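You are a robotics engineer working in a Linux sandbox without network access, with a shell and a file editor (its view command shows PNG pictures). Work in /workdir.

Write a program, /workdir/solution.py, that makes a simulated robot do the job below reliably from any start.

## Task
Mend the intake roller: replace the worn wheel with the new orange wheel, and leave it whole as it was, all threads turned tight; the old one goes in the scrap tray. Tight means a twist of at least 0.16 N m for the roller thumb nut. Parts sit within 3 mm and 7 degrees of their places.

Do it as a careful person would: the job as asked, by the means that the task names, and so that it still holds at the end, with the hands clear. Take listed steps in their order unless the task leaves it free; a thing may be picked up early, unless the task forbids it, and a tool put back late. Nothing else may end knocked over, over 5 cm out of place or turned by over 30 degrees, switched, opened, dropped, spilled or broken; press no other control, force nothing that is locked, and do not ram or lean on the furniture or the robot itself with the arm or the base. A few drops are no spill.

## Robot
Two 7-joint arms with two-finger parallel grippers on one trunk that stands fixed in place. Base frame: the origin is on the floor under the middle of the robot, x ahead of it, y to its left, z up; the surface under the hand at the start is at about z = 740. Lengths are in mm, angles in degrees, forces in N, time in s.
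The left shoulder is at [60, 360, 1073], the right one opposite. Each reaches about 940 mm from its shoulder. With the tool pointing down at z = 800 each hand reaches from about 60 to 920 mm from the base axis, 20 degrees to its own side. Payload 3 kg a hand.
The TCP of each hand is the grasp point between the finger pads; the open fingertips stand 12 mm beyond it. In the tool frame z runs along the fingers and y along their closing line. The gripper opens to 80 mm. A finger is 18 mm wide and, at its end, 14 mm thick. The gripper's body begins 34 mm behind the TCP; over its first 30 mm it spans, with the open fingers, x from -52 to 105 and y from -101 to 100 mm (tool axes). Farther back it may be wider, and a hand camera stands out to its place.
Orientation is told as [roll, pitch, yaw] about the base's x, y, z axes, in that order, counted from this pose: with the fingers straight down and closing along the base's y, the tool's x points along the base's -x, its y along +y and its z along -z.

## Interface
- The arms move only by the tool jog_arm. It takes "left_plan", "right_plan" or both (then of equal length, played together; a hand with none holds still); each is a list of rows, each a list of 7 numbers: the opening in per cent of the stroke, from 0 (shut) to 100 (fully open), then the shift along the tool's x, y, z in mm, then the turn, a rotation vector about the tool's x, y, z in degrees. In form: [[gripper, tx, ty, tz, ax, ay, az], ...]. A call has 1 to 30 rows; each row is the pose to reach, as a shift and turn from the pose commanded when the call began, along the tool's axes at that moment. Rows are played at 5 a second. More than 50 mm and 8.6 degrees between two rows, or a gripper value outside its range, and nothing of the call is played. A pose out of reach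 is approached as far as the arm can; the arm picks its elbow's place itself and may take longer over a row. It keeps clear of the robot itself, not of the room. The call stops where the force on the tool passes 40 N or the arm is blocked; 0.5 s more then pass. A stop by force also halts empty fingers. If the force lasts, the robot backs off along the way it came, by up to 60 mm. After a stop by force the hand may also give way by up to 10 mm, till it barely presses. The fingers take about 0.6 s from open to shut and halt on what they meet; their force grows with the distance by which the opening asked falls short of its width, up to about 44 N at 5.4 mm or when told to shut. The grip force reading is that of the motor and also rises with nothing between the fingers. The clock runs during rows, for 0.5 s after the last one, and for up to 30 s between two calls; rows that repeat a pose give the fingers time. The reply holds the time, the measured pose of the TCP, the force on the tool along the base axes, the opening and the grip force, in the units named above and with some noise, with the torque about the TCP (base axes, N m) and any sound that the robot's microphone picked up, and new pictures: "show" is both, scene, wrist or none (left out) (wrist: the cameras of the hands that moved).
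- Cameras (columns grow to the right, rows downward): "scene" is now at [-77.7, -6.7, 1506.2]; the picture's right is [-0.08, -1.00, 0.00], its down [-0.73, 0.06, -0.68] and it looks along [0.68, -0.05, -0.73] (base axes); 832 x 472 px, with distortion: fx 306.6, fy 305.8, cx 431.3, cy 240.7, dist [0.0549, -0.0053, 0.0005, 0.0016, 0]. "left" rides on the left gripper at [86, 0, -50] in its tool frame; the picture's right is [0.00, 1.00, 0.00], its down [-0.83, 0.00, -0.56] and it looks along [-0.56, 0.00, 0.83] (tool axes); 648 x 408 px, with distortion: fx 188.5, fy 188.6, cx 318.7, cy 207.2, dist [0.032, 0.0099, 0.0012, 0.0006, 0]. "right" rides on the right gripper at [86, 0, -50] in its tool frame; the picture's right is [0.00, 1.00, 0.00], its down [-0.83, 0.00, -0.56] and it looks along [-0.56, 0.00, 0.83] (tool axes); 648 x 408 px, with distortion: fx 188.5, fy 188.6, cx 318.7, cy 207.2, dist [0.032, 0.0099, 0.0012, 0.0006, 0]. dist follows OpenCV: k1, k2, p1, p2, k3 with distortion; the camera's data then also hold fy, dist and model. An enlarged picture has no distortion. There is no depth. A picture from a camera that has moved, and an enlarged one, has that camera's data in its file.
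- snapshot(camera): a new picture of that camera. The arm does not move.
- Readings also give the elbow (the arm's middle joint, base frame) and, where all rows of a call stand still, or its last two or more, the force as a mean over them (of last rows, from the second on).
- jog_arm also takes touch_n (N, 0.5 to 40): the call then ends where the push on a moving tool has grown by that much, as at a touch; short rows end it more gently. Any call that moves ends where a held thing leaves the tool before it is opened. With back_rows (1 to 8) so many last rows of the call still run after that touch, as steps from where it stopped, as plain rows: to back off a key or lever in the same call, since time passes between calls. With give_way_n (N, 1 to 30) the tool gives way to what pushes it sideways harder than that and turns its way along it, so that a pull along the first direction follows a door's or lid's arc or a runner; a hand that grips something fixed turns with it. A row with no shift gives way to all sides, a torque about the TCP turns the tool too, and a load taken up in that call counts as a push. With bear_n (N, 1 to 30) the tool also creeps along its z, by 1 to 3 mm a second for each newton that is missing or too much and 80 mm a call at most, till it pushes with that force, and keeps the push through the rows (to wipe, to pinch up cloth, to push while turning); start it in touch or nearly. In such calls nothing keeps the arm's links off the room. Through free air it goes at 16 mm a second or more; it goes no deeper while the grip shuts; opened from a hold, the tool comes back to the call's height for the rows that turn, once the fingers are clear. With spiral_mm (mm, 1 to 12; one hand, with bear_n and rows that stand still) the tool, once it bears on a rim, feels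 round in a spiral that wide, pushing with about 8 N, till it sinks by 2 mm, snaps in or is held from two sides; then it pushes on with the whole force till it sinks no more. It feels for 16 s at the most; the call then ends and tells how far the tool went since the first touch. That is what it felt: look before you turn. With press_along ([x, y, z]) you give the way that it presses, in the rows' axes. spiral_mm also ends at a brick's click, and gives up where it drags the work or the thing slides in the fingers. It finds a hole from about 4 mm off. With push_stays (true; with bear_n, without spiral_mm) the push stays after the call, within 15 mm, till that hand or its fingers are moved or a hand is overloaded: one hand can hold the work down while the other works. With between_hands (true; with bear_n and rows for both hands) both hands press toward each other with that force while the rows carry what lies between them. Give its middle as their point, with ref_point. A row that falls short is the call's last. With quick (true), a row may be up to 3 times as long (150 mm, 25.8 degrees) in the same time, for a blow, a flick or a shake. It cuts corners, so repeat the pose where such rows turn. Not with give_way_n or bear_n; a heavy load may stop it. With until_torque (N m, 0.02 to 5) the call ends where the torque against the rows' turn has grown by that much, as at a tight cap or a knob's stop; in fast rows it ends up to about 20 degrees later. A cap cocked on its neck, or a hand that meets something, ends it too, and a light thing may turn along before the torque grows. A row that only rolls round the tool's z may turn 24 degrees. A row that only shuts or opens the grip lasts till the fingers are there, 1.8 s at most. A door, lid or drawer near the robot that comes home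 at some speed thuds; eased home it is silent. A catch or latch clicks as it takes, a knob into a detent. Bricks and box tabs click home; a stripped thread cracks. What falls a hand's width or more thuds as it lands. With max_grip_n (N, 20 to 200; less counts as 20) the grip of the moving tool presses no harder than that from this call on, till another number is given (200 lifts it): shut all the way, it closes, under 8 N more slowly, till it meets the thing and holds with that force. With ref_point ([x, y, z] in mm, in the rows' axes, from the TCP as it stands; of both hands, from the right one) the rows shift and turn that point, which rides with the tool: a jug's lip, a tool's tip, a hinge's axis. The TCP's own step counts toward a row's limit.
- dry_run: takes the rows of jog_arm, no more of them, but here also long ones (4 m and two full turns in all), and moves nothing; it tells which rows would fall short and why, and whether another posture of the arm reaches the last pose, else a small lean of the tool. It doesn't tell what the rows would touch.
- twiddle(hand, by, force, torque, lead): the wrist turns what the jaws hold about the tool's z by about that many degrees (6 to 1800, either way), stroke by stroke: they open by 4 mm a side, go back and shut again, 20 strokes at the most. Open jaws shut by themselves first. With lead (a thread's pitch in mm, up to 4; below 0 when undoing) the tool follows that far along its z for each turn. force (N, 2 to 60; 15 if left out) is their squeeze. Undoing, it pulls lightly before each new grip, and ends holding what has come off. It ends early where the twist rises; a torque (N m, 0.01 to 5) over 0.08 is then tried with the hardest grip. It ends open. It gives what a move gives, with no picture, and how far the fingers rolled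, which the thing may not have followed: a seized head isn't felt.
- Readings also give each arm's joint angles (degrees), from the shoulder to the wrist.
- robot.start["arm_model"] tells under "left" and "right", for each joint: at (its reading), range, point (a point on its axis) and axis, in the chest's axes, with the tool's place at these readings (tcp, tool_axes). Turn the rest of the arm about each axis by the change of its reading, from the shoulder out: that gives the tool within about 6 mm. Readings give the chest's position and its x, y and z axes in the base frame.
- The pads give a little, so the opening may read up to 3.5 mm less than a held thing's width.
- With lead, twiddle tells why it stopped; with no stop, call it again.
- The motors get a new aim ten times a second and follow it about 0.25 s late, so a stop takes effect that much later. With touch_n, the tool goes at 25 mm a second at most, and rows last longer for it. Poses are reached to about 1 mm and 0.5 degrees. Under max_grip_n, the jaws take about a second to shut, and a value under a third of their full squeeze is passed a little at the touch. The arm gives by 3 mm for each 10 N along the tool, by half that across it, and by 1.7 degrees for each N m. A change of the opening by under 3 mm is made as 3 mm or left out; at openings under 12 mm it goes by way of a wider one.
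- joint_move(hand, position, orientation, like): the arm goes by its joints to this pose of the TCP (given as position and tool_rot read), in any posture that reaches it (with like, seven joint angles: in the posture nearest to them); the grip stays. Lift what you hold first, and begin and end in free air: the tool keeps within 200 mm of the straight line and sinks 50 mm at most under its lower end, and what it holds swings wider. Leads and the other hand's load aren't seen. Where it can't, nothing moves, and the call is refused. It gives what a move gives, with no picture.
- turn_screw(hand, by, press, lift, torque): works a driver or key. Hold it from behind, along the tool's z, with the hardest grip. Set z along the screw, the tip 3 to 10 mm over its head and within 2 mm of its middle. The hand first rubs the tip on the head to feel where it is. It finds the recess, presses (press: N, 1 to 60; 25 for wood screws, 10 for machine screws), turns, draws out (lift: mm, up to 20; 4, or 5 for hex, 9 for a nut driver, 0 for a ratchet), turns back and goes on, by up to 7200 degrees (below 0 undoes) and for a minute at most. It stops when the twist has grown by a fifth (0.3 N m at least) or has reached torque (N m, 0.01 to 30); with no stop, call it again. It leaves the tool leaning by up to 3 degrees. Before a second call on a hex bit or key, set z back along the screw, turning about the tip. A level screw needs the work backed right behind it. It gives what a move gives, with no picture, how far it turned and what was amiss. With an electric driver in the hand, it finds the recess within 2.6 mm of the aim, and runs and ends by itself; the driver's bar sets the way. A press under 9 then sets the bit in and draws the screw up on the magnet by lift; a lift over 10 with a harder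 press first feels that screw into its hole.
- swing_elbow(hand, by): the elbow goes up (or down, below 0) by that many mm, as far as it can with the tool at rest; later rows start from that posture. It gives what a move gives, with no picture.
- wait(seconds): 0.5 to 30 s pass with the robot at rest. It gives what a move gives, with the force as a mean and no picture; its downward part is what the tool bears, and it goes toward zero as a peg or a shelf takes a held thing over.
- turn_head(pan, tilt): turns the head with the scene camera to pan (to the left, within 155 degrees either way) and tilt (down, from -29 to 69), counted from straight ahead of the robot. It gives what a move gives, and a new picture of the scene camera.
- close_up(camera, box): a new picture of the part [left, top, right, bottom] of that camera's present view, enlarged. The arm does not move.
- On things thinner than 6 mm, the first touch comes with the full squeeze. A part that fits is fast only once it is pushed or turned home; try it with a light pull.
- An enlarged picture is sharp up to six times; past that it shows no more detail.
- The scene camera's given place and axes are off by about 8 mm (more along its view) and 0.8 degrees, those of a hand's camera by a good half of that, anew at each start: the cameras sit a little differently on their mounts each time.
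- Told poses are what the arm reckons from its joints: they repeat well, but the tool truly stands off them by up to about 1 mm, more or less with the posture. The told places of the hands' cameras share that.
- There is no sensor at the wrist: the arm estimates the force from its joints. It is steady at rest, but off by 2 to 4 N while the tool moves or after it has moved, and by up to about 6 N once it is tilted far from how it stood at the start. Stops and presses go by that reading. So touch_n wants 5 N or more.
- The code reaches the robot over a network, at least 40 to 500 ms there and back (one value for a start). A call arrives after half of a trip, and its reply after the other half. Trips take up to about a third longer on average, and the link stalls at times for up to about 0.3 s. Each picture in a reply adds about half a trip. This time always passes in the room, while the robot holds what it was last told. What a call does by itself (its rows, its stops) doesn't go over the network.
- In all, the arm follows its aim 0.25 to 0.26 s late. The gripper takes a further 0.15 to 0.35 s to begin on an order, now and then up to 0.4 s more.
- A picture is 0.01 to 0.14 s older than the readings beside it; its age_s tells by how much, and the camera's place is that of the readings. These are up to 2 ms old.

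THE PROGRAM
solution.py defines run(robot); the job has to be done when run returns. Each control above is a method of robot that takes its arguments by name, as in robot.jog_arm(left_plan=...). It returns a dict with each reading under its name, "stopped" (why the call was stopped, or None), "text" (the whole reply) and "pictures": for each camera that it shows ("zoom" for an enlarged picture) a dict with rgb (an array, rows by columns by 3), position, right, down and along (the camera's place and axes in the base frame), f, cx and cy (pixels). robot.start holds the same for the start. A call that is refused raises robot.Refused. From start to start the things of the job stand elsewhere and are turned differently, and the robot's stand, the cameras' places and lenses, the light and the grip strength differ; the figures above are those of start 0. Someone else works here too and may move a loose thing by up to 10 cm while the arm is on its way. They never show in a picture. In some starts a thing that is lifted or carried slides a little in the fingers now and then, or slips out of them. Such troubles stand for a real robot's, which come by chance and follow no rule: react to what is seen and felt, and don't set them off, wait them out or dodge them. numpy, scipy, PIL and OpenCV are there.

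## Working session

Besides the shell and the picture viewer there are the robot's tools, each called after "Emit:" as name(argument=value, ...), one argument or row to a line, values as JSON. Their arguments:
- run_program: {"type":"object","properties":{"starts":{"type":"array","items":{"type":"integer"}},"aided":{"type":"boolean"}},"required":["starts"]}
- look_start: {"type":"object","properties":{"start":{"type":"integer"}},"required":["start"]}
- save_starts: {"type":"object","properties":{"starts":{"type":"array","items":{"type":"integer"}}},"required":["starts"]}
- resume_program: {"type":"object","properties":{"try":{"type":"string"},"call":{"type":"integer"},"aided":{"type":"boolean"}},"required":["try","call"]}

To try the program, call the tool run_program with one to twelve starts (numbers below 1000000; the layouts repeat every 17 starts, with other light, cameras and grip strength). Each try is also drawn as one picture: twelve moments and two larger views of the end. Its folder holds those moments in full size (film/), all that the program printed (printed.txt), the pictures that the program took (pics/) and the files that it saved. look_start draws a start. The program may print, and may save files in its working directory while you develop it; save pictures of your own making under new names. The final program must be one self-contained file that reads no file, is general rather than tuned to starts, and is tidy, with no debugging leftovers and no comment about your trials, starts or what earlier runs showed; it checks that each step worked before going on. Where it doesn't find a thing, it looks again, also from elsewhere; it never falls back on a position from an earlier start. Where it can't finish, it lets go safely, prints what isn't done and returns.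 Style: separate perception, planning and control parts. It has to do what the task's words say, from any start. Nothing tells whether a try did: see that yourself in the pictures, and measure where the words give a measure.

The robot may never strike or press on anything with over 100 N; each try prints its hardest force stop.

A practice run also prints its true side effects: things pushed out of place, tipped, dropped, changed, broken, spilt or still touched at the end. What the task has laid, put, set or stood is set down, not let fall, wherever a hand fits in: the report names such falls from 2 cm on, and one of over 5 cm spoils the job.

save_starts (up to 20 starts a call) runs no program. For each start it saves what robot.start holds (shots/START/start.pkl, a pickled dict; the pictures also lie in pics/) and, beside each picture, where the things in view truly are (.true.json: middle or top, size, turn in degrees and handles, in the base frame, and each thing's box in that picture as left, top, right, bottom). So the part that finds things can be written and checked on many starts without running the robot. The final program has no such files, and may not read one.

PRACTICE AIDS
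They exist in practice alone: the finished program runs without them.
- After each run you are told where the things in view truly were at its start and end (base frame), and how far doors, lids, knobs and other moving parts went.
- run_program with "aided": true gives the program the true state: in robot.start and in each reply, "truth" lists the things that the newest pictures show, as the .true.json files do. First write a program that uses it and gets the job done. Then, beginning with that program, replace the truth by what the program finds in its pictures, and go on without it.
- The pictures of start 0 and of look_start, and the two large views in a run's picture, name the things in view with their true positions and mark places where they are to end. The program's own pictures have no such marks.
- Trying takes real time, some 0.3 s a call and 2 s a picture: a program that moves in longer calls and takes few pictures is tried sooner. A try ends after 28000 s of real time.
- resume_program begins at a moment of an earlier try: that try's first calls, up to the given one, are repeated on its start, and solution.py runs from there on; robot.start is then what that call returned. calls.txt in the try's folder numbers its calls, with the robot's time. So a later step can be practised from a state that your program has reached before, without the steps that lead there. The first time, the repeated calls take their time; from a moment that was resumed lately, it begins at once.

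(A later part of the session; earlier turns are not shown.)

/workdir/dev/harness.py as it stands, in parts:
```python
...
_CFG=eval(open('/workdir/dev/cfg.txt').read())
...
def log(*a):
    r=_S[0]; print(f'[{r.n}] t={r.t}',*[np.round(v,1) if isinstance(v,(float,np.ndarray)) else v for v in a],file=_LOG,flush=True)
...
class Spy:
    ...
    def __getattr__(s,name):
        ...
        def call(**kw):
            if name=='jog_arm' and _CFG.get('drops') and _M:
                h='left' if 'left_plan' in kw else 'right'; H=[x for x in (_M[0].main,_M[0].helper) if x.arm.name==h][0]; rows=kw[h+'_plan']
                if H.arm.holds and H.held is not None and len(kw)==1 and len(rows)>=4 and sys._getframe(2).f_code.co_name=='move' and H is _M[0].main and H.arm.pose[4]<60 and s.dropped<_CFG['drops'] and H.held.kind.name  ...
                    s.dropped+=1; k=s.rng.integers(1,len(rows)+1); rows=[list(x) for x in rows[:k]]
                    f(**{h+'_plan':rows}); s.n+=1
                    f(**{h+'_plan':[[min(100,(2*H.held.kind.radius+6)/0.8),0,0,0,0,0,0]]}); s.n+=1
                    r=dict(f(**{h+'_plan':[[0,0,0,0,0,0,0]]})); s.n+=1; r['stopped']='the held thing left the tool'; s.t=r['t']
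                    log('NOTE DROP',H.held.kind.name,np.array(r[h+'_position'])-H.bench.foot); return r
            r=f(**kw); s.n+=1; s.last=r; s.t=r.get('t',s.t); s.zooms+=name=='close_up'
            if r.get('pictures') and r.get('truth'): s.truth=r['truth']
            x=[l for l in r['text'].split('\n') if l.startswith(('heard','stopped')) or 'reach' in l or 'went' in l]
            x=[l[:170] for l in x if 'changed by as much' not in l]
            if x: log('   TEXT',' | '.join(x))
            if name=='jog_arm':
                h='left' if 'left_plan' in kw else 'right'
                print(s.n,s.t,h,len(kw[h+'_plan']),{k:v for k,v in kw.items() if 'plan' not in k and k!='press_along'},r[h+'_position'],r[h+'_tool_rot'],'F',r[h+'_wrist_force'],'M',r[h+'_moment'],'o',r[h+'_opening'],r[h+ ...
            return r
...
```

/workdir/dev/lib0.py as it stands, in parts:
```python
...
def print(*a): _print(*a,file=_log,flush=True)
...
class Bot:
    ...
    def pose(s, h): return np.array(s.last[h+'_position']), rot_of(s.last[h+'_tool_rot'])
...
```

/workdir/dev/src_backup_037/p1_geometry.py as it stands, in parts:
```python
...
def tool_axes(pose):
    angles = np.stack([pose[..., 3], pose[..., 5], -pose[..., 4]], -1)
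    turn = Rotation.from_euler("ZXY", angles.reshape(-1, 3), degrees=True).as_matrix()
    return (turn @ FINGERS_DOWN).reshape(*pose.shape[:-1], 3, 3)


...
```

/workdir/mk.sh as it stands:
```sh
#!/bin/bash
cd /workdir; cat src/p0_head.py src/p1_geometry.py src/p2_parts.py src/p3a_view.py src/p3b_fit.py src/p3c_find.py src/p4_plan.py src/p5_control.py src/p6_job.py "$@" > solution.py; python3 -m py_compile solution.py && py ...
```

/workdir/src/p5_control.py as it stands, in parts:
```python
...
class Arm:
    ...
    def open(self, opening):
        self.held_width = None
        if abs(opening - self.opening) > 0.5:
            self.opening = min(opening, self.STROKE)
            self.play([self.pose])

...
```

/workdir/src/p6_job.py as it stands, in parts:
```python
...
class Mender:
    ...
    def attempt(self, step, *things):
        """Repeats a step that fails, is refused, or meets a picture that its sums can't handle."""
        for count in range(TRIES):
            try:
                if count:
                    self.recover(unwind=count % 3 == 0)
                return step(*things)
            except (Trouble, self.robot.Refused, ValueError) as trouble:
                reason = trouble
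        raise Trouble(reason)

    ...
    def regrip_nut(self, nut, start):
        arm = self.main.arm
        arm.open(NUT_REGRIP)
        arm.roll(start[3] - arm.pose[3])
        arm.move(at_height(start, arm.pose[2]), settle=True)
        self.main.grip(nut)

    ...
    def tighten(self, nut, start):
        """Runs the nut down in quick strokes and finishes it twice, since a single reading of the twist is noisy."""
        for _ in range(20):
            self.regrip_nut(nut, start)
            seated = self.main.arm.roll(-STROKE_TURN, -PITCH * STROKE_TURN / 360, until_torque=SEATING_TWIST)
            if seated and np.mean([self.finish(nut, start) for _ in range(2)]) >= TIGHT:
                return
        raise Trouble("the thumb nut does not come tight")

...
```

```bash
cd /workdir && cat > dev/slips.py <<'E'
import glob,re,numpy as np,sys
for d in sorted(glob.glob('runs/0[2-9]*_start*')):
    try: L=open(d+'/log.txt').read().split('\n'); M={int(l.split()[0]):l for l in open(d+'/moves.txt')}
    except Exception: continue
    foot=[l for l in L if ' foot True' in l]
    if not foot: continue
    foot=np.array(re.search(r'True \[(.*?)\]',foot[-1]).group(1).split(),float)
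    for i,l in enumerate(L):
        if 'TROUBLE the part slipped' in l and 'DROP' not in L[i-1]:
            n=int(l[1:l.index(']')]); m=M.get(n)
            if not m: continue
            pos=np.array(eval(re.findall(r'\[[-\d., ]+\]',m)[-5]))-foot
            step=[x for x in L[:i] if ' STEP ' in x][-1].split('STEP')[1]
            kind=step.split(' ',2)[-1]
            nxt=[x for x in L[i:] if kind in x and ('identify' in x or 'level_on' in x) and float(x.split('share')[1].split()[0])>.7]
            to=np.array(re.search(r' \[(.*?)\] yaw',nxt[0]).group(1).split(),float)-foot if nxt else None
            print(d[5:],n,step,l.split('move <- ')[-1][:22],'at',pos.round(0),'thud' if 'thud' in L[i-1]+L[i+1] else '', 'to',None if to is None else (to.round(0),round(np.linalg.norm((to-pos)[:2]))))
E
python3 dev/slips.py | cut -c1-170; sed -n 176,260p src/p4_plan.py
```

```text
027_start10 179  scrap worn wheel rise <- lift_off_shaft at [ -0.   1. 191.]  to (array([  0.,   1., 115.]), 0)
027_start9 125  take_off bearing [125] t=214.1 TROUBLE  at [-119.   60.   35.]  to (array([-119.,   57.,   -1.]), 3)
028_start11 142  take_off bearing rise <- lift_off_shaft at [ -1.   0. 255.]  to (array([ -0.,   0., 192.]), 1)
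028_start13 402  put_on green wheel rise <- get_clear <- r at [ -0.   1. 238.]  to (array([  0.,   1., 189.]), 1)
028_start6 375  screw_on thumb nut travel <- bring_to_stu at [  0. -79. 255.] thud to (array([ -52., -293.,    5.]), 221)
032_start104 278  put_on green wheel rise <- get_clear <- r at [  2.   2. 213.]  to (array([  0.,   0., 161.]), 3)
032_start108 310  screw_on thumb nut travel <- bring_to_stu at [  0. -93. 255.] thud to (array([   1., -108.,   -1.]), 15)
037_start114 132  take_off bearing travel <- lower <- set at [ -9.   1. 255.]  to (array([ -1.,  -3., 194.]), 9)
037_start116 111  take_off thumb nut rise <- lift_off_shaft at [ -0.   0. 256.]  to (array([  1.,   1., 211.]), 1)
037_start116 189  take_off spacer travel <- lower <- set at [-91. 180.  53.] thud to (array([-86., 170.,   3.]), 11)
037_start117 263  put_on green wheel rise <- pick_up <- fet at [-150. -149.  102.]  to (array([-147., -149.,   -3.]), 3)
037_start117 336  put_on bearing rise <- pick_up <- fet at [ -89. -211.  149.]  to (array([-115., -195.,   -1.]), 31)
037_start119 305  put_on bearing rise <- pick_up <- fet at [-122.    0.  102.]  to (array([-117.,    3.,   -0.]), 6)
037_start119 351  screw_on thumb nut rise <- pick_up <- fet at [-89.  89. 239.] thud to (array([-91.,  75.,   2.]), 14)
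037_start120 108  take_off thumb nut rise <- lift_off_shaft at [  0.   0. 254.]  to (array([ -0.,  -0., 211.]), 1)
037_start120 123  take_off thumb nut rise <- lift_off_shaft at [ -0.   1. 255.] thud to (array([159.,  62.,   8.]), 171)
037_start120 361  put_on bearing travel <- bring_to_stu at [-26. -26. 254.] thud to (array([-49., -47.,  -1.]), 31)
041_start201 200  take_off spacer travel <- lower <- set at [-89. 179. 132.] thud to None
041_start207 413  screw_on thumb nut rise <- pick_up <- fet at [-91. -89. 172.] thud to (array([-111., -119.,   -2.]), 36)
        return room - part.kind.radius

    def parking_places(self, part):
        """Bare places for a part, with costs. The first are near the roller and leave room to get at the other things."""
        places = self.grid[::6, ::6].reshape(-1, 3)
        radius, from_roller = part.kind.radius, level_distance(places, self.foot)
        from_edge = self.look_up(self.distance_map(~self.table), places)
        from_clutter = self.look_up(self.distance_map(self.clutter() | ~self.table), places) - radius
        cost = from_roller + 0.3 * (places[:, 0] - self.foot[0]) + 3 * (60.0 - from_clutter).clip(0) + (150.0 - from_edge).clip(0)
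        for other in self.loose:
            cost += 3 * ((70.0 if other.kind is ORANGE_WHEEL else 45.0) + radius - self.distance_to(other, places)).clip(0)
        if part.frame is not None:
            cost += 100.0 * (level_distance(places, part.frame.origin) < 40.0)
        usable = np.flatnonzero((self.room(part, places) > 22.0) & ~self.in_tray(places) & (from_roller > 115.0) & (from_roller < 380.0))
        best = usable[np.argsort(cost[usable])]
        return places[best], cost[best]

    def cruising(self, pose):
        """The pose lifted to where it clears the roller."""
        return at_height(pose, np.maximum(pose[..., 2], self.foot[2] + CRUISE))

    def route(self, start, goal, linkage):
        """Up, across and down; without the rise where the two poses are close."""
        start, goal = np.broadcast_arrays(start, goal)
        close = ((level_distance(start, goal) < 30.0) & (np.abs(start - goal)[..., 3:].max(-1) < 16.0))[..., None]
        over_start = np.where(close, start, self.cruising(start))
        over_goal = np.where(close, at_height(goal, np.maximum(start, goal)[..., 2]), self.cruising(goal))
        return [over_start, *linkage.detour(over_start, over_goal), over_goal, goal]


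# ---------------------------------------------------------------- planning: grips and ways

FINGERTIP = 12.0    # how far it stands beyond the TCP
TIP_CLEARANCE = 1.7
HOVER = 45.0        # the last look at a part is taken from this far over the grip


def grip_pose(foot, heading, tilt):
    """Holds a part that stands at `foot` with the lowest corner of the pads; the fingertips just clear the bench."""
    heading, tilt = np.asarray(heading, float), np.asarray(tilt, float)
    lean = np.radians(np.abs(tilt))
    height = FINGERTIP * np.cos(lean) + 9.0 * np.sin(lean) + TIP_CLEARANCE
    corner = np.sign(tilt) * np.interp(np.abs(tilt), [0, 15, 45], [0.0, -3.0, 1.0])
    return pose_at(foot + height[..., None] * UP - corner[..., None] * direction(heading), heading, tilt)


def hover_pose(grip):
    """Over the grip and set back, so that the camera looks down more steeply."""
    return shifted(grip, HOVER * UP - 12.0 * direction(grip[..., 3]))


def resting_pose(kind, hold, place, heading, tilt):
    """Where the hand is when the part that it holds touches down at a place."""
    poses = pose_at(np.zeros(3), heading, tilt)
    axes = tool_axes(poses)
    middle, upright = axes @ hold.place(UP * kind.height / 2), np.abs(axes[..., 2, :] @ hold.axes[:, 2]).clip(0, 1)
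    below = kind.radius * np.sqrt(1 - upright ** 2) + kind.height / 2 * upright
    return shifted(poses, place + below[..., None] * UP - middle)


def resting_tilt(hold):
    """How the hand best leans to leave the held part standing; lying, if it can't come near enough to that."""
    across, _, along = hold.axes[:, 2]
    standing, lying = wrap(np.degrees(np.arctan2(across, -along)) + np.array([0.0, 90.0]) - 12.0, 180.0) + 12.0
    return float(np.clip(standing if -52.0 < standing < 77.0 else lying, -20.0, 45.0))


def backed_off(pose, by):
    return shifted(pose, -by * tool_axes(pose)[..., 2])


def first(plans):
    return next((plan for plan in plans if plan is not None), None)


def approach_opening(kind):
    return 2 * kind.radius + 20.0


class Linkage:
    """An arm's kinematics, for many postures at once."""
    LEVER = 200.0       # mm that weigh as much as a radian
    STRAIGHT_ELBOW = 29.0
    WRIST = 207.0       # behind the TCP
    EASY_STRETCH = 750.0
```

```bash
cd /workdir && python3 - <<'E'
s=open('dev/harness.py').read()
a="""                if H.arm.holds and H.held is not None and len(kw)==1"""
b="""                at=H.arm.pose[:3]+np.array(rows)[:,1:4]@tool_axes(H.arm.pose).T-H.bench.foot
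                good=np.flatnonzero((np.hypot(at[:,0],at[:,1])>=_CFG.get('rmin',0))&(at[:,2]<=_CFG.get('zmax',999))&(at[:,2]>=_CFG.get('zmin',0)))
                if len(good) and H.arm.holds and H.held is not None and len(kw)==1"""
assert s.count(a)==1; s=s.replace(a,b)
a="k=s.rng.integers(1,len(rows)+1)"; assert s.count(a)==1; s=s.replace(a,"k=s.rng.choice(good)+1")
open('dev/harness.py','w').write(s)
E
echo "dict(drops=4,p=0.25,seed=21,rmin=45,zmin=70,zmax=200,kinds=['thumb nut','bearing','spacer','green wheel','orange wheel'])" > dev/cfg.txt; ./mk.sh dev/harness.py
```

```text
(no output)
```

Emit:
run_program(
  starts=[208,209,210,211,212,213,214,215,216],
  aided=true,
)

```text
start 208: the program ran to its end; ended at 867 s after 501 calls; force stops 0; side effects: none; picture: runs/042_start208/film.png
truly, at the start (base frame, mm): roller pulley middle [655.0, -80.0, 787.0], turned -90.0 degrees; green wheel middle [655.0, -80.0, 826.0], turned -90.0 degrees; roller spacer middle [655.0, -80.0, 845.0], turned -90.0 degrees; orange wheel middle [769.0, -131.0, 746.0], turned 113.0 degrees; roller spacer middle [655.0, -80.0, 882.0], turned -90.0 degrees; green wheel middle [655.0, -80.0, 901.0], turned -90.0 degrees; roller spacer middle [655.0, -80.0, 920.0], turned -90.0 degrees; roller bearing middle [655.0, -80.0, 937.0], turned -90.0 degrees; roller thumb nut middle [655.0, -80.0, 950.0], turned -90.0 degrees; worn wheel middle [655.0, -80.0, 864.0], turned -90.0 degrees; rol scrap top [715.0, 56.0, 744.0], turned -85.0 degrees
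truly, at the end (base frame, mm): roller pulley middle [655.0, -80.0, 787.0], turned -90.0 degrees; green wheel middle [655.0, -80.0, 826.0], turned -90.0 degrees; roller spacer middle [655.0, -80.0, 845.0], turned -90.0 degrees; orange wheel middle [655.0, -80.0, 863.0], turned 150.0 degrees; roller spacer middle [655.0, -80.0, 882.0], turned -90.0 degrees; green wheel middle [655.0, -80.0, 901.0], turned 30.0 degrees; roller spacer middle [655.0, -80.0, 920.0], turned -90.0 degrees; roller bearing middle [655.0, -80.0, 937.0], turned -90.0 degrees; roller thumb nut middle [655.0, -80.0, 950.0], turned -4.0 degrees; worn wheel middle [713.0, 57.0, 750.0], turned -48.0 degrees; rol scrap top [717.0, 55.0, 744.0], turned -84.0 degrees; scrap tray middle [717.0, 55.0, 754.0], turned -84.0 degrees; fuse pack middle [655.0, 225.0, 749.0], turned -4.0 degrees; shim tin middle [545.0, 225.0, 749.0], turned -102.0 degrees; roller leaflet middle [966.0, -126.0, 873.0], turned -78.0 degrees; green spares carton right back ear middle [683.0, 307.0, 741.0], turned to 0.0 degrees (shut 90.0, open 0.0)
truly, parts that move: green spares carton right side turns from 90 (shut) to 0 (open) degrees: 0 at the start, 0 to 0 on the way, 0 at the end; green spares carton right front ear turns from 90 (shut) to 0 (open) degrees: -0 at the start, -0 to -0 on the way, -0 at the end; green spares carton right back ear turns from 90 (shut) to 0 (open) degrees: 0 at the start, 0 to 0 on the way, 0 at the end; green spares carton right lid wing turns from 90 (shut) to 0 (open) degrees: 0 at the start, 0 to 0 on the way, 0 at the end
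The roller is mended and the worn wheel is in the scrap tray.

start 209: the program ran to its end; ended at 724 s after 446 calls; force stops 0; side effects: none; picture: runs/042_start209/film.png
truly, at the start (base frame, mm): roller pulley middle [555.0, -80.0, 787.0], turned -90.0 degrees; green wheel middle [555.0, -80.0, 826.0], turned -90.0 degrees; orange wheel middle [519.0, -229.0, 746.0], turned -177.0 degrees; green wheel middle [555.0, -80.0, 901.0], turned -90.0 degrees; roller spacer middle [555.0, -80.0, 920.0], turned -90.0 degrees; roller bearing middle [555.0, -80.0, 937.0], turned -90.0 degrees; roller thumb nut middle [555.0, -80.0, 950.0], turned -90.0 degrees; worn wheel middle [555.0, -80.0, 864.0], turned -90.0 degrees; rol scrap top [673.0, -29.0, 744.0], turned -17.0 degrees
truly, at the end (base frame, mm): roller pulley middle [555.0, -80.0, 787.0], turned -90.0 degrees; green wheel middle [555.0, -80.0, 826.0], turned -90.0 degrees; orange wheel middle [555.0, -80.0, 863.0], turned 150.0 degrees; green wheel middle [555.0, -80.0, 901.0], turned -90.0 degrees; roller spacer middle [555.0, -80.0, 920.0], turned -90.0 degrees; roller bearing middle [555.0, -80.0, 937.0], turned -151.0 degrees; roller thumb nut middle [555.0, -80.0, 950.0], turned 117.0 degrees; worn wheel middle [674.0, -30.0, 750.0], turned 120.0 degrees; rol scrap top [671.0, -27.0, 744.0], turned -17.0 degrees; scrap tray middle [671.0, -27.0, 754.0], turned -17.0 degrees; roller leaflet middle [903.0, -40.0, 873.0], turned -96.0 degrees; fuse pack middle [555.0, 225.0, 749.0], turned -4.0 degrees; shim tin middle [445.0, 225.0, 749.0], turned -102.0 degrees; green spares carton right lid wing middle [664.0, 317.0, 741.0], turned to 0.0 degrees (shut 90.0, open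 0.0); green spares carton right back ear middle [583.0, 307.0, 741.0], turned to 0.0 degrees (shut 90.0, open 0.0); relay middle [609.0, -410.0, 765.0], turned 0.0 degrees
truly, parts that move: green spares carton right side turns from 90 (shut) to 0 (open) degrees: 0 at the start, 0 to 0 on the way, 0 at the end; green spares carton right front ear turns from 90 (shut) to 0 (open) degrees: -0 at the start, -0 to -0 on the way, -0 at the end; green spares carton right back ear turns from 90 (shut) to 0 (open) degrees: 0 at the start, 0 to 0 on the way, 0 at the end; green spares carton right lid wing turns from 90 (shut) to 0 (open) degrees: 0 at the start, 0 to 0 on the way, 0 at the end
The roller is mended and the worn wheel is in the scrap tray.

start 210: the program ran to its end; ended at 1065 s after 629 calls; force stops 0; side effects: none; picture: runs/042_start210/film.png
truly, at the start (base frame, mm): roller pulley middle [605.0, -230.0, 787.0], turned -90.0 degrees; green wheel middle [605.0, -230.0, 826.0], turned -90.0 degrees; roller spacer middle [605.0, -230.0, 845.0], turned -90.0 degrees; orange wheel middle [515.0, -289.0, 746.0], turned -83.0 degrees; roller spacer middle [605.0, -230.0, 882.0], turned -90.0 degrees; green wheel middle [605.0, -230.0, 901.0], turned -90.0 degrees; roller spacer middle [605.0, -230.0, 920.0], turned -90.0 degrees; roller bearing middle [605.0, -230.0, 937.0], turned -90.0 degrees; roller thumb nut middle [605.0, -230.0, 950.0], turned -90.0 degrees; worn wheel middle [605.0, -230.0, 864.0], turned -90.0 degrees; rol scrap top [573.0, -86.0, 744.0], turned -56.0 degrees
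truly, at the end (base frame, mm): roller pulley middle [605.0, -230.0, 787.0], turned -90.0 degrees; green wheel middle [605.0, -230.0, 826.0], turned -90.0 degrees; orange wheel middle [605.0, -230.0, 863.0], turned 30.0 degrees; green wheel middle [605.0, -230.0, 901.0], turned -90.0 degrees; roller spacer middle [605.0, -230.0, 920.0], turned -90.0 degrees; roller bearing middle [605.0, -230.0, 937.0], turned -90.0 degrees; roller thumb nut middle [605.0, -230.0, 950.0], turned -35.0 degrees; worn wheel middle [576.0, -85.0, 750.0], turned -79.0 degrees; rol scrap top [573.0, -87.0, 744.0], turned -56.0 degrees; scrap tray middle [573.0, -87.0, 754.0], turned -56.0 degrees; fuse pack middle [605.0, 75.0, 749.0], turned -4.0 degrees; shim tin middle [495.0, 75.0, 749.0], turned -102.0 degrees; green spares carton right side middle [550.0, 157.0, 741.0], turned to 0.0 degrees (shut 90.0, open 0.0); green spares carton right back ear middle [633.0, 157.0, 741.0], turned to 0.0 degrees (shut 90.0, open 0.0); green spares carton right front ear middle [465.0, 157.0, 741.0], turned to -0.0 degrees (shut 90.0, open 0.0); green spares carton right lid wing middle [714.0, 168.0, 741.0], turned to 0.0 degrees (shut 90.0, open 0.0)
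truly, parts that move: green spares carton right front ear turns from 90 (shut) to 0 (open) degrees: -0 at the start, -0 to -0 on the way, -0 at the end; green spares carton right side turns from 90 (shut) to 0 (open) degrees: 0 at the start, 0 to 0 on the way, 0 at the end; green spares carton right back ear turns from 90 (shut) to 0 (open) degrees: 0 at the start, 0 to 0 on the way, 0 at the end; green spares carton right lid wing turns from 90 (shut) to 0 (open) degrees: 0 at the start, 0 to 0 on the way, 0 at the end
The roller is mended and the worn wheel is in the scrap tray.

start 211: the program ran to its end; ended at 827 s after 561 calls; force stops 0; side effects: none; picture: runs/042_start211/film.png
truly, at the start (base frame, mm): roller pulley middle [655.0, -80.0, 787.0], turned -90.0 degrees; green wheel middle [655.0, -80.0, 826.0], turned -90.0 degrees; roller spacer middle [655.0, -80.0, 845.0], turned -90.0 degrees; orange wheel middle [651.0, -338.0, 746.0], turned 96.0 degrees; roller spacer middle [655.0, -80.0, 882.0], turned -90.0 degrees; green wheel middle [655.0, -80.0, 901.0], turned -90.0 degrees; roller spacer middle [655.0, -80.0, 920.0], turned -90.0 degrees; roller bearing middle [655.0, -80.0, 937.0], turned -90.0 degrees; roller thumb nut middle [655.0, -80.0, 950.0], turned -90.0 degrees; worn wheel middle [655.0, -80.0, 864.0], turned -90.0 degrees; rol scrap top [773.0, -157.0, 744.0], turned 174.0 degrees; shim tin middle [545.0, 225.0, 749.0], turned -102.0 degrees; fuse pack middle [655.0, 225.0, 749.0], turned -4.0 degrees; green spares carton right front ear middle [515.0, 307.0, 741.0], turned to -0.0 degrees (shut 90.0, open 0.0); yellow breaker middle [533.0, -410.0, 764.0], turned 0.0 degrees; orange breaker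 middle [493.0, -410.0, 764.0], turned 0.0 degrees
truly, at the end (base frame, mm): roller pulley middle [655.0, -80.0, 787.0], turned -90.0 degrees; green wheel middle [655.0, -80.0, 826.0], turned -90.0 degrees; roller spacer middle [655.0, -80.0, 845.0], turned -90.0 degrees; orange wheel middle [655.0, -80.0, 863.0], turned 150.0 degrees; roller spacer middle [655.0, -80.0, 882.0], turned -90.0 degrees; green wheel middle [655.0, -80.0, 901.0], turned -90.0 degrees; roller spacer middle [655.0, -80.0, 920.0], turned 90.0 degrees; roller bearing middle [655.0, -80.0, 937.0], turned -88.0 degrees; roller thumb nut middle [655.0, -80.0, 950.0], turned 28.0 degrees; worn wheel middle [772.0, -157.0, 750.0], turned 31.0 degrees; rol scrap top [775.0, -155.0, 744.0], turned 174.0 degrees; scrap tray middle [775.0, -155.0, 754.0], turned 174.0 degrees; roller leaflet middle [972.0, -35.0, 873.0], turned -83.0 degrees; relay middle [709.0, -410.0, 765.0], turned 0.0 degrees; orange breaker middle [653.0, -410.0, 764.0], turned 0.0 degrees; orange breaker middle [613.0, -410.0, 764.0], turned 0.0 degrees
truly, parts that move: green spares carton right front ear turns from 90 (shut) to 0 (open) degrees: -0 at the start, -0 to -0 on the way, -0 at the end; green spares carton right side turns from 90 (shut) to 0 (open) degrees: 0 at the start, 0 to 0 on the way, 0 at the end; green spares carton right back ear turns from 90 (shut) to 0 (open) degrees: 0 at the start, 0 to 0 on the way, 0 at the end
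The roller is mended and the worn wheel is in the scrap tray.

start 212: the program ran to its end; ended at 1066 s after 540 calls; force stops 0; side effects: none; picture: runs/042_start212/film.png
truly, at the start (base frame, mm): roller pulley middle [705.0, -130.0, 787.0], turned -90.0 degrees; green wheel middle [705.0, -130.0, 826.0], turned -90.0 degrees; orange wheel middle [841.0, -120.0, 746.0], turned 159.0 degrees; roller spacer middle [705.0, -130.0, 882.0], turned -90.0 degrees; green wheel middle [705.0, -130.0, 901.0], turned -90.0 degrees; roller spacer middle [705.0, -130.0, 920.0], turned -90.0 degrees; roller bearing middle [705.0, -130.0, 937.0], turned -90.0 degrees; roller thumb nut middle [705.0, -130.0, 950.0], turned -90.0 degrees; worn wheel middle [705.0, -130.0, 864.0], turned -90.0 degrees; rol scrap top [645.0, 5.0, 744.0], turned -78.0 degrees; yellow breaker middle [583.0, -460.0, 764.0], turned 0.0 degrees; green breaker middle [623.0, -460.0, 764.0], turned 0.0 degrees; orange breaker middle [543.0, -460.0, 764.0], turned 0.0 degrees; orange breaker middle [663.0, -460.0, 764.0], turned 0.0 degrees
truly, at the end (base frame, mm): roller pulley middle [705.0, -130.0, 787.0], turned -90.0 degrees; green wheel middle [705.0, -130.0, 826.0], turned -90.0 degrees; orange wheel middle [705.0, -130.0, 863.0], turned 150.0 degrees; roller spacer middle [705.0, -130.0, 882.0], turned -150.0 degrees; green wheel middle [705.0, -130.0, 901.0], turned -90.0 degrees; roller spacer middle [705.0, -130.0, 920.0], turned -90.0 degrees; roller bearing middle [705.0, -130.0, 937.0], turned -90.0 degrees; roller thumb nut middle [705.0, -130.0, 950.0], turned 143.0 degrees; worn wheel middle [645.0, 5.0, 750.0], turned -29.0 degrees; rol scrap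 top [643.0, 6.0, 744.0], turned -78.0 degrees; scrap tray middle [643.0, 6.0, 754.0], turned -78.0 degrees; shim tin middle [595.0, 175.0, 749.0], turned -102.0 degrees; fuse pack middle [705.0, 175.0, 749.0], turned -4.0 degrees; green spares carton right side middle [650.0, 257.0, 741.0], turned to 0.0 degrees (shut 90.0, open 0.0); green spares carton right front ear middle [565.0, 257.0, 741.0], turned to -0.0 degrees (shut 90.0, open 0.0); green spares carton right back ear middle [733.0, 257.0, 741.0], turned to 0.0 degrees (shut 90.0, open 0.0)
truly, parts that move: green spares carton right side turns from 90 (shut) to 0 (open) degrees: 0 at the start, 0 to 0 on the way, 0 at the end; green spares carton right front ear turns from 90 (shut) to 0 (open) degrees: -0 at the start, -0 to -0 on the way, -0 at the end; green spares carton right back ear turns from 90 (shut) to 0 (open) degrees: 0 at the start, 0 to 0 on the way, 0 at the end; green spares carton right lid wing turns from 90 (shut) to 0 (open) degrees: 0 at the start, 0 to 0 on the way, 0 at the end
The roller is mended and the worn wheel is in the scrap tray.

start 213: the program ran to its end; ended at 795 s after 487 calls; force stops 0; side effects: none; picture: runs/042_start213/film.png
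truly, at the start (base frame, mm): roller pulley middle [755.0, 20.0, 787.0], turned -90.0 degrees; green wheel middle [755.0, 20.0, 826.0], turned -90.0 degrees; roller spacer middle [755.0, 20.0, 845.0], turned -90.0 degrees; orange wheel middle [852.0, 40.0, 746.0], turned -89.0 degrees; roller spacer middle [755.0, 20.0, 882.0], turned -90.0 degrees; green wheel middle [755.0, 20.0, 901.0], turned -90.0 degrees; roller spacer middle [755.0, 20.0, 920.0], turned -90.0 degrees; roller bearing middle [755.0, 20.0, 937.0], turned -90.0 degrees; roller thumb nut middle [755.0, 20.0, 950.0], turned -90.0 degrees; worn wheel middle [755.0, 20.0, 864.0], turned -90.0 degrees; rol scrap top [775.0, 189.0, 744.0], turned -54.0 degrees; yellow breaker middle [633.0, -310.0, 764.0], turned 0.0 degrees; orange breaker middle [593.0, -310.0, 764.0], turned 0.0 degrees; green breaker middle [673.0, -310.0, 764.0], turned 0.0 degrees; orange breaker middle [713.0, -310.0, 764.0], turned 0.0 degrees; orange breaker middle [753.0, -310.0, 764.0], turned 0.0 degrees
truly, at the end (base frame, mm): roller bearing middle [755.0, 20.0, 774.0], turned -90.0 degrees; roller pulley middle [755.0, 20.0, 787.0], turned -90.0 degrees; green wheel middle [755.0, 20.0, 826.0], turned -90.0 degrees; roller spacer middle [755.0, 20.0, 845.0], turned -90.0 degrees; orange wheel middle [755.0, 20.0, 863.0], turned -90.0 degrees; roller spacer middle [755.0, 20.0, 882.0], turned -150.0 degrees; green wheel middle [755.0, 20.0, 901.0], turned -90.0 degrees; roller spacer middle [755.0, 20.0, 920.0], turned -90.0 degrees; roller bearing middle [755.0, 20.0, 937.0], turned -91.0 degrees; roller thumb nut middle [755.0, 20.0, 950.0], turned 28.0 degrees; worn wheel middle [771.0, 225.0, 750.0], turned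 -95.0 degrees; rol scrap top [773.0, 224.0, 744.0], turned -49.0 degrees; scrap tray middle [773.0, 224.0, 754.0], turned -49.0 degrees; fuse pack middle [755.0, 325.0, 749.0], turned -4.0 degrees; shim tin middle [645.0, 325.0, 749.0], turned -102.0 degrees; green spares carton right back ear middle [783.0, 407.0, 741.0], turned to 0.0 degrees (shut 90.0, open 0.0)
truly, parts that move: green spares carton right front ear turns from 90 (shut) to 0 (open) degrees: -0 at the start, -0 to -0 on the way, -0 at the end; green spares carton right side turns from 90 (shut) to 0 (open) degrees: 0 at the start, 0 to 0 on the way, 0 at the end; green spares carton right back ear turns from 90 (shut) to 0 (open) degrees: 0 at the start, 0 to 0 on the way, 0 at the end
The roller is mended and the worn wheel is in the scrap tray.

start 214: the program ran to its end; ended at 706 s after 445 calls; force stops 0; side effects: none; picture: runs/042_start214/film.png
truly, at the start (base frame, mm): roller pulley middle [555.0, -80.0, 787.0], turned -90.0 degrees; green wheel middle [555.0, -80.0, 826.0], turned -90.0 degrees; orange wheel middle [622.0, -189.0, 746.0], turned -151.0 degrees; roller spacer middle [555.0, -80.0, 882.0], turned -90.0 degrees; green wheel middle [555.0, -80.0, 901.0], turned -90.0 degrees; roller spacer middle [555.0, -80.0, 920.0], turned -90.0 degrees; roller bearing middle [555.0, -80.0, 937.0], turned -90.0 degrees; roller thumb nut middle [555.0, -80.0, 950.0], turned -90.0 degrees; worn wheel middle [555.0, -80.0, 864.0], turned -90.0 degrees; rol scrap top [667.0, -57.0, 744.0], turned -71.0 degrees; fuse pack middle [555.0, 225.0, 749.0], turned -4.0 degrees; yellow breaker middle [433.0, -410.0, 764.0], turned 0.0 degrees; green breaker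 middle [473.0, -410.0, 764.0], turned 0.0 degrees; orange breaker middle [393.0, -410.0, 764.0], turned 0.0 degrees; orange breaker middle [513.0, -410.0, 764.0], turned 0.0 degrees; shim tin middle [445.0, 225.0, 749.0], turned -102.0 degrees
truly, at the end (base frame, mm): roller pulley middle [555.0, -80.0, 787.0], turned -90.0 degrees; green wheel middle [555.0, -80.0, 826.0], turned -90.0 degrees; orange wheel middle [555.0, -80.0, 863.0], turned -90.0 degrees; roller spacer middle [555.0, -80.0, 882.0], turned -151.0 degrees; green wheel middle [555.0, -80.0, 901.0], turned -91.0 degrees; roller spacer middle [555.0, -80.0, 920.0], turned -31.0 degrees; roller bearing middle [555.0, -80.0, 937.0], turned -150.0 degrees; roller thumb nut middle [555.0, -80.0, 950.0], turned 86.0 degrees; worn wheel middle [666.0, -57.0, 750.0], turned -131.0 degrees; rol scrap top [666.0, -59.0, 744.0], turned -71.0 degrees; scrap tray middle [666.0, -59.0, 754.0], turned -71.0 degrees; roller leaflet middle [887.0, -99.0, 873.0], turned -98.0 degrees; fuse pack middle [555.0, 225.0, 749.0], turned -4.0 degrees; relay middle [609.0, -410.0, 765.0], turned 0.0 degrees; orange breaker middle [553.0, -410.0, 764.0], turned 0.0 degrees; shim tin middle [445.0, 225.0, 749.0], turned -102.0 degrees
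truly, parts that move: green spares carton right side turns from 90 (shut) to 0 (open) degrees: 0 at the start, 0 to 0 on the way, 0 at the end; green spares carton right front ear turns from 90 (shut) to 0 (open) degrees: -0 at the start, -0 to -0 on the way, -0 at the end; green spares carton right back ear turns from 90 (shut) to 0 (open) degrees: 0 at the start, 0 to 0 on the way, 0 at the end; green spares carton right lid wing turns from 90 (shut) to 0 (open) degrees: 0 at the start, 0 to 0 on the way, 0 at the end
The roller is mended and the worn wheel is in the scrap tray.

start 215: the program ran to its end; ended at 753 s after 502 calls; force stops 0; side effects: none; picture: runs/042_start215/film.png
truly, at the start (base frame, mm): roller pulley middle [605.0, -30.0, 787.0], turned -90.0 degrees; green wheel middle [605.0, -30.0, 826.0], turned -90.0 degrees; roller spacer middle [605.0, -30.0, 845.0], turned -90.0 degrees; orange wheel middle [542.0, -182.0, 746.0], turned 154.0 degrees; roller spacer middle [605.0, -30.0, 882.0], turned -90.0 degrees; green wheel middle [605.0, -30.0, 901.0], turned -90.0 degrees; roller spacer middle [605.0, -30.0, 920.0], turned -90.0 degrees; roller bearing middle [605.0, -30.0, 937.0], turned -90.0 degrees; roller thumb nut middle [605.0, -30.0, 950.0], turned -90.0 degrees; worn wheel middle [605.0, -30.0, 864.0], turned -90.0 degrees; rol scrap top [533.0, 105.0, 744.0], turned -88.0 degrees; orange breaker middle [563.0, -360.0, 764.0], turned 0.0 degrees; orange breaker middle [603.0, -360.0, 764.0], turned 0.0 degrees; green breaker middle [523.0, -360.0, 764.0], turned 0.0 degrees; relay middle [659.0, -360.0, 765.0], turned 0.0 degrees; yellow breaker middle [483.0, -360.0, 764.0], turned 0.0 degrees
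truly, at the end (base frame, mm): roller pulley middle [605.0, -30.0, 787.0], turned -90.0 degrees; green wheel middle [605.0, -30.0, 826.0], turned -90.0 degrees; roller spacer middle [605.0, -30.0, 845.0], turned -90.0 degrees; orange wheel middle [605.0, -30.0, 863.0], turned 150.0 degrees; roller spacer middle [605.0, -30.0, 882.0], turned -150.0 degrees; green wheel middle [605.0, -30.0, 901.0], turned 150.0 degrees; roller spacer middle [605.0, -30.0, 920.0], turned -91.0 degrees; roller bearing middle [605.0, -30.0, 937.0], turned -88.0 degrees; roller thumb nut middle [605.0, -30.0, 950.0], turned 103.0 degrees; worn wheel middle [532.0, 109.0, 750.0], turned -81.0 degrees; rol scrap top [534.0, 105.0, 744.0], turned -88.0 degrees; scrap tray middle [534.0, 105.0, 754.0], turned -88.0 degrees; shim tin middle [495.0, 275.0, 749.0], turned -102.0 degrees; fuse pack middle [605.0, 275.0, 749.0], turned -4.0 degrees; green spares carton right side middle [550.0, 357.0, 741.0], turned to 0.0 degrees (shut 90.0, open 0.0); green spares carton right front ear middle [465.0, 357.0, 741.0], turned to -0.0 degrees (shut 90.0, open 0.0)
truly, parts that move: green spares carton right front ear turns from 90 (shut) to 0 (open) degrees: -0 at the start, -0 to -0 on the way, -0 at the end; green spares carton right back ear turns from 90 (shut) to 0 (open) degrees: 0 at the start, 0 to 0 on the way, 0 at the end; green spares carton right lid wing turns from 90 (shut) to 0 (open) degrees: 0 at the start, 0 to 0 on the way, 0 at the end; green spares carton right side turns from 90 (shut) to 0 (open) degrees: 0 at the start, 0 to 0 on the way, 0 at the end
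The roller is mended and the worn wheel is in the scrap tray.

start 216: the program ran to its end; ended at 704 s after 421 calls; force stops 0; side effects: none; picture: runs/042_start216/film.png
truly, at the start (base frame, mm): roller pulley middle [605.0, -30.0, 787.0], turned -90.0 degrees; green wheel middle [605.0, -30.0, 826.0], turned -90.0 degrees; orange wheel middle [508.0, -107.0, 746.0], turned -29.0 degrees; green wheel middle [605.0, -30.0, 901.0], turned -90.0 degrees; roller spacer middle [605.0, -30.0, 920.0], turned -90.0 degrees; roller bearing middle [605.0, -30.0, 937.0], turned -90.0 degrees; roller thumb nut middle [605.0, -30.0, 950.0], turned -90.0 degrees; worn wheel middle [605.0, -30.0, 864.0], turned -90.0 degrees; rol scrap top [625.0, 155.0, 744.0], turned -70.0 degrees; scrap tray middle [625.0, 155.0, 754.0], turned -70.0 degrees; shim tin middle [495.0, 275.0, 749.0], turned -102.0 degrees; fuse pack middle [605.0, 275.0, 749.0], turned -4.0 degrees
truly, at the end (base frame, mm): roller pulley middle [605.0, -30.0, 787.0], turned -90.0 degrees; green wheel middle [605.0, -30.0, 826.0], turned -90.0 degrees; orange wheel middle [605.0, -30.0, 863.0], turned -90.0 degrees; roller spacer middle [605.0, -30.0, 882.0], turned -31.0 degrees; green wheel middle [605.0, -30.0, 901.0], turned -91.0 degrees; roller spacer middle [605.0, -30.0, 920.0], turned -90.0 degrees; roller bearing middle [605.0, -30.0, 937.0], turned -89.0 degrees; roller thumb nut middle [605.0, -30.0, 950.0], turned 65.0 degrees; worn wheel middle [624.0, 156.0, 750.0], turned -88.0 degrees; rol scrap top [627.0, 155.0, 744.0], turned -70.0 degrees; scrap tray middle [627.0, 155.0, 754.0], turned -70.0 degrees; fuse pack middle [605.0, 275.0, 749.0], turned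 -4.0 degrees; shim tin middle [495.0, 275.0, 749.0], turned -102.0 degrees; green spares carton right back ear middle [633.0, 357.0, 741.0], turned to 0.0 degrees (shut 90.0, open 0.0); green spares carton right side middle [550.0, 357.0, 741.0], turned to 0.0 degrees (shut 90.0, open 0.0); green spares carton right lid wing middle [714.0, 367.0, 741.0], turned to 0.0 degrees (shut 90.0, open 0.0)
truly, parts that move: green spares carton right side turns from 90 (shut) to 0 (open) degrees: 0 at the start, 0 to 0 on the way, 0 at the end; green spares carton right front ear turns from 90 (shut) to 0 (open) degrees: -0 at the start, -0 to -0 on the way, -0 at the end; green spares carton right back ear turns from 90 (shut) to 0 (open) degrees: 0 at the start, 0 to 0 on the way, 0 at the end; green spares carton right lid wing turns from 90 (shut) to 0 (open) degrees: 0 at the start, 0 to 0 on the way, 0 at the end
The roller is mended and the worn wheel is in the scrap tray.
```

```bash
cd /workdir; for d in runs/042_start*; do echo "== ${d##*_} drops $(grep -c 'NOTE DROP' $d/log.txt)"; grep -h 'TROUBLE\|NOTE' $d/log.txt | grep -v 'slipped out\|NOTE slid' | sed 's/NOTE //; s/ t=[0-9.]*//; s/ <- .*//; s/\[ *-\?[0-9]*\.[0-9]*.*\]$//' | tr '\n' ';' | cut -c1-620; echo; done
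```

```text
== start208 drops 4
[134] DROP bearing ;[179] DROP green wheel ;[209] DROP spacer ;[302] TROUBLE the green wheel has moved last_look;[316] DROP green wheel ;[482] twist 0.18;[492] twist 0.21;

== start209 drops 1
[160] DROP green wheel ;[374] twist 0.09;[384] twist -0.01;[427] twist 0.29;[437] twist 0.37;

== start210 drops 3
[174] DROP spacer ;[239] DROP orange wheel ;[371] TROUBLE the orange wheel has slid in the fingers bring_to_stud;[380] unwind  ();[483] DROP bearing ;[610] twist 0.34;[620] twist 0.34;

== start211 drops 4
[168] DROP spacer ;[290] DROP spacer ;[318] DROP spacer ;[346] DROP spacer ;[350] unwind  ();[452] twist 0.07;[462] twist 0.05;[485] twist 0.01;[494] twist 0.02;[515] twist 0.02;[525] twist -0.06;[542] twist 0.35;[552] twist 0.33;

== start212 drops 4
[134] DROP bearing ;[246] DROP orange wheel ;[267] drag right orange wheel;[273] drag right orange wheel;[280] shift right orange wheel;[288] DROP orange wheel ;[366] DROP green wheel ;[523] twist 0.24;[531] twist 0.24;

== start213 drops 1
[129] DROP bearing ;[227] drag left orange wheel;[236] shift left orange wheel;[441] twist 0.15;[449] twist 0.2;[466] twist 0.22;[476] twist 0.29;

== start214 drops 1
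[147] DROP spacer ;[290] shift right spacer;[426] twist 0.22;[436] twist 0.26;

== start215 drops 1
[260] TROUBLE the green wheel has moved last_look;[266] shift right green wheel;[337] DROP bearing ;[460] twist 0.27;[470] twist 0.11;[485] twist 0.25;[493] twist 0.26;

== start216 drops 1
[131] DROP bearing ;[404] twist 0.2;[412] twist 0.28;
```

```bash
cd /workdir && cat > dev/tw.py <<'E'
import glob,re,numpy as np,sys
rows=[]
for d in sorted(sum((glob.glob(f'runs/{p}_start*') for p in sys.argv[1:]),[])):
    L=open(d+'/log.txt').read().split('\n'); M={int(l.split()[0]):l for l in open(d+'/moves.txt')}
    T=[(int(l[1:l.index(']')]),float(l.split()[-1])) for l in L if 'NOTE twist' in l]
    if not T: continue
    v=lambda n:[eval(x) for x in re.findall(r'\[[-\d., ]+\]',M[n])]
    zend=v(T[-1][0])[-5][2]
    out=[]
    for n,t in T:
        if abs(v(n)[-5][2]-zend)>.45: continue
        slip=v(n-4)[-2][2]-v(n-3)[-2][2]; g=float(M[n-1].split(' o ')[1].split()[1]); g40=float(M[n-4].split(' o ')[1].split()[1])
        out.append((g40,g,slip,t))
    A=np.array(out); rows.append(A.mean(0)); print(d[5:],'grip',A[:,:2].mean(0).round(0),'slip',A[:,2].round(2),'static',A[:,3])
R=np.array(rows); print(R.mean(0).round(3),R.std(0).round(3)); print(np.corrcoef(R.T).round(2))
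E
python3 dev/tw.py 037 041 042
```

```text
037_start112 grip [43. 44.] slip [0.23] static [0.28]
037_start113 grip [44. 44.] slip [0.15] static [0.19]
037_start114 grip [37. 48.] slip [0.25] static [0.26]
037_start115 grip [40. 50.] slip [0.26] static [0.32]
037_start116 grip [40. 40.] slip [0.2] static [0.19]
037_start117 grip [42. 42.] slip [0.21] static [0.25]
037_start118 grip [39. 39.] slip [0.33] static [0.36]
037_start119 grip [38. 48.] slip [0.17] static [0.35]
037_start120 grip [43. 43.] slip [0.31] static [0.28]
037_start121 grip [37. 52.] slip [0.17] static [0.45]
041_start200 grip [40. 40.] slip [0.23 0.3 ] static [0.42 0.35]
041_start202 grip [44. 44.] slip [0.23 0.2 ] static [0.3  0.27]
041_start203 grip [35. 52.] slip [0.18 0.17] static [0.36 0.35]
041_start204 grip [36. 54.] slip [0.09] static [0.3]
041_start205 grip [36. 46.] slip [0.19] static [0.44]
041_start206 grip [39. 45.] slip [0.28 0.32] static [0.38 0.35]
041_start207 grip [43. 43.] slip [0.29] static [0.27]
042_start208 grip [39. 50.] slip [0.02] static [0.21]
042_start209 grip [41. 41.] slip [0.31] static [0.37]
042_start210 grip [38. 38.] slip [0.28 0.25] static [0.34 0.34]
042_start211 grip [41. 41.] slip [0.   0.36 0.33] static [0.02 0.35 0.33]
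042_start212 grip [41. 41.] slip [0.23] static [0.24]
042_start213 grip [41. 41.] slip [0.21 0.21] static [0.22 0.29]
042_start214 grip [38. 38.] slip [0.46 0.34] static [0.22 0.26]
042_start215 grip [45. 44.] slip [0.18 0.2 ] static [0.11 0.26]
042_start216 grip [41. 41.] slip [0.18 0.18] static [0.2  0.28]
[40.007 44.126  0.225  0.294] [2.642 4.403 0.076 0.073]
[[ 1.   -0.44  0.14 -0.57]
 [-0.44  1.   -0.6   0.26]
 [ 0.14 -0.6   1.    0.18]
 [-0.57  0.26  0.18  1.  ]]
```

```bash
cd /workdir && python3 - <<'E'
def sub(path,a,b):
    s=open(path).read(); assert s.count(a)==1,(path,a,s.count(a)); open(path,'w').write(s.replace(a,b))
sub('src/p6_job.py','''        for _ in range(20):
            self.regrip_nut(nut, start)
            seated''','''        for _ in range(30):
            self.regrip_nut(nut, start)
            seated''')
sub('src/p6_job.py','''        """Repeats a step that fails, is refused, or meets a picture that its sums can't handle."""''','''        """Repeats a step that fails, is refused or runs into a numerical error."""''')
E
./mk.sh && cp solution.py dev/solution_043.py && wc -l solution.py && awk 'length>140' solution.py | wc -l; grep -n -i "harness\|truth\|pickle\|/workdir\|debug\|trial\| run [0-9]" solution.py; sed -n '/def last_look/,/def lower/p' solution.py
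```

```text
1879 solution.py
0
    def last_look(self, part):
        """How far off its recorded place a part shows from close by. Where that look fails though the part
        has been found there afresh, the fingers are left to tell."""
        planned, look, missed_at = part.frame, part.look, part.missed_at
        part.missed_at = None
        seen = self.observer.identify(part, planned.origin) and part.look is look
        turned = part.lies and abs(wrap(part.frame.yaw - planned.yaw, part.look.period)) > 12.0
        if not seen or turned or level_distance(part.frame.origin, planned.origin) > 4.0:
            if missed_at is None or level_distance(missed_at, planned.origin) > 4.0:
                part.missed_at = planned.origin
                raise Trouble(f"the {part.kind.name} has moved")
            self.bench.note(part, planned, look)
        return part.frame.origin - planned.origin

    def pick_up(self, part, grip):
        self.arm.travel(hover_pose(grip), approach_opening(part.kind))
        grip = shifted(grip, self.last_look(part))
        self.arm.move(shifted(grip, 32.0 * UP))
        self.take(part, grip, part.bore_frame())
        self.bench.forget(part)
        self.arm.rise()

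    def lower(self, pose, slack):
```

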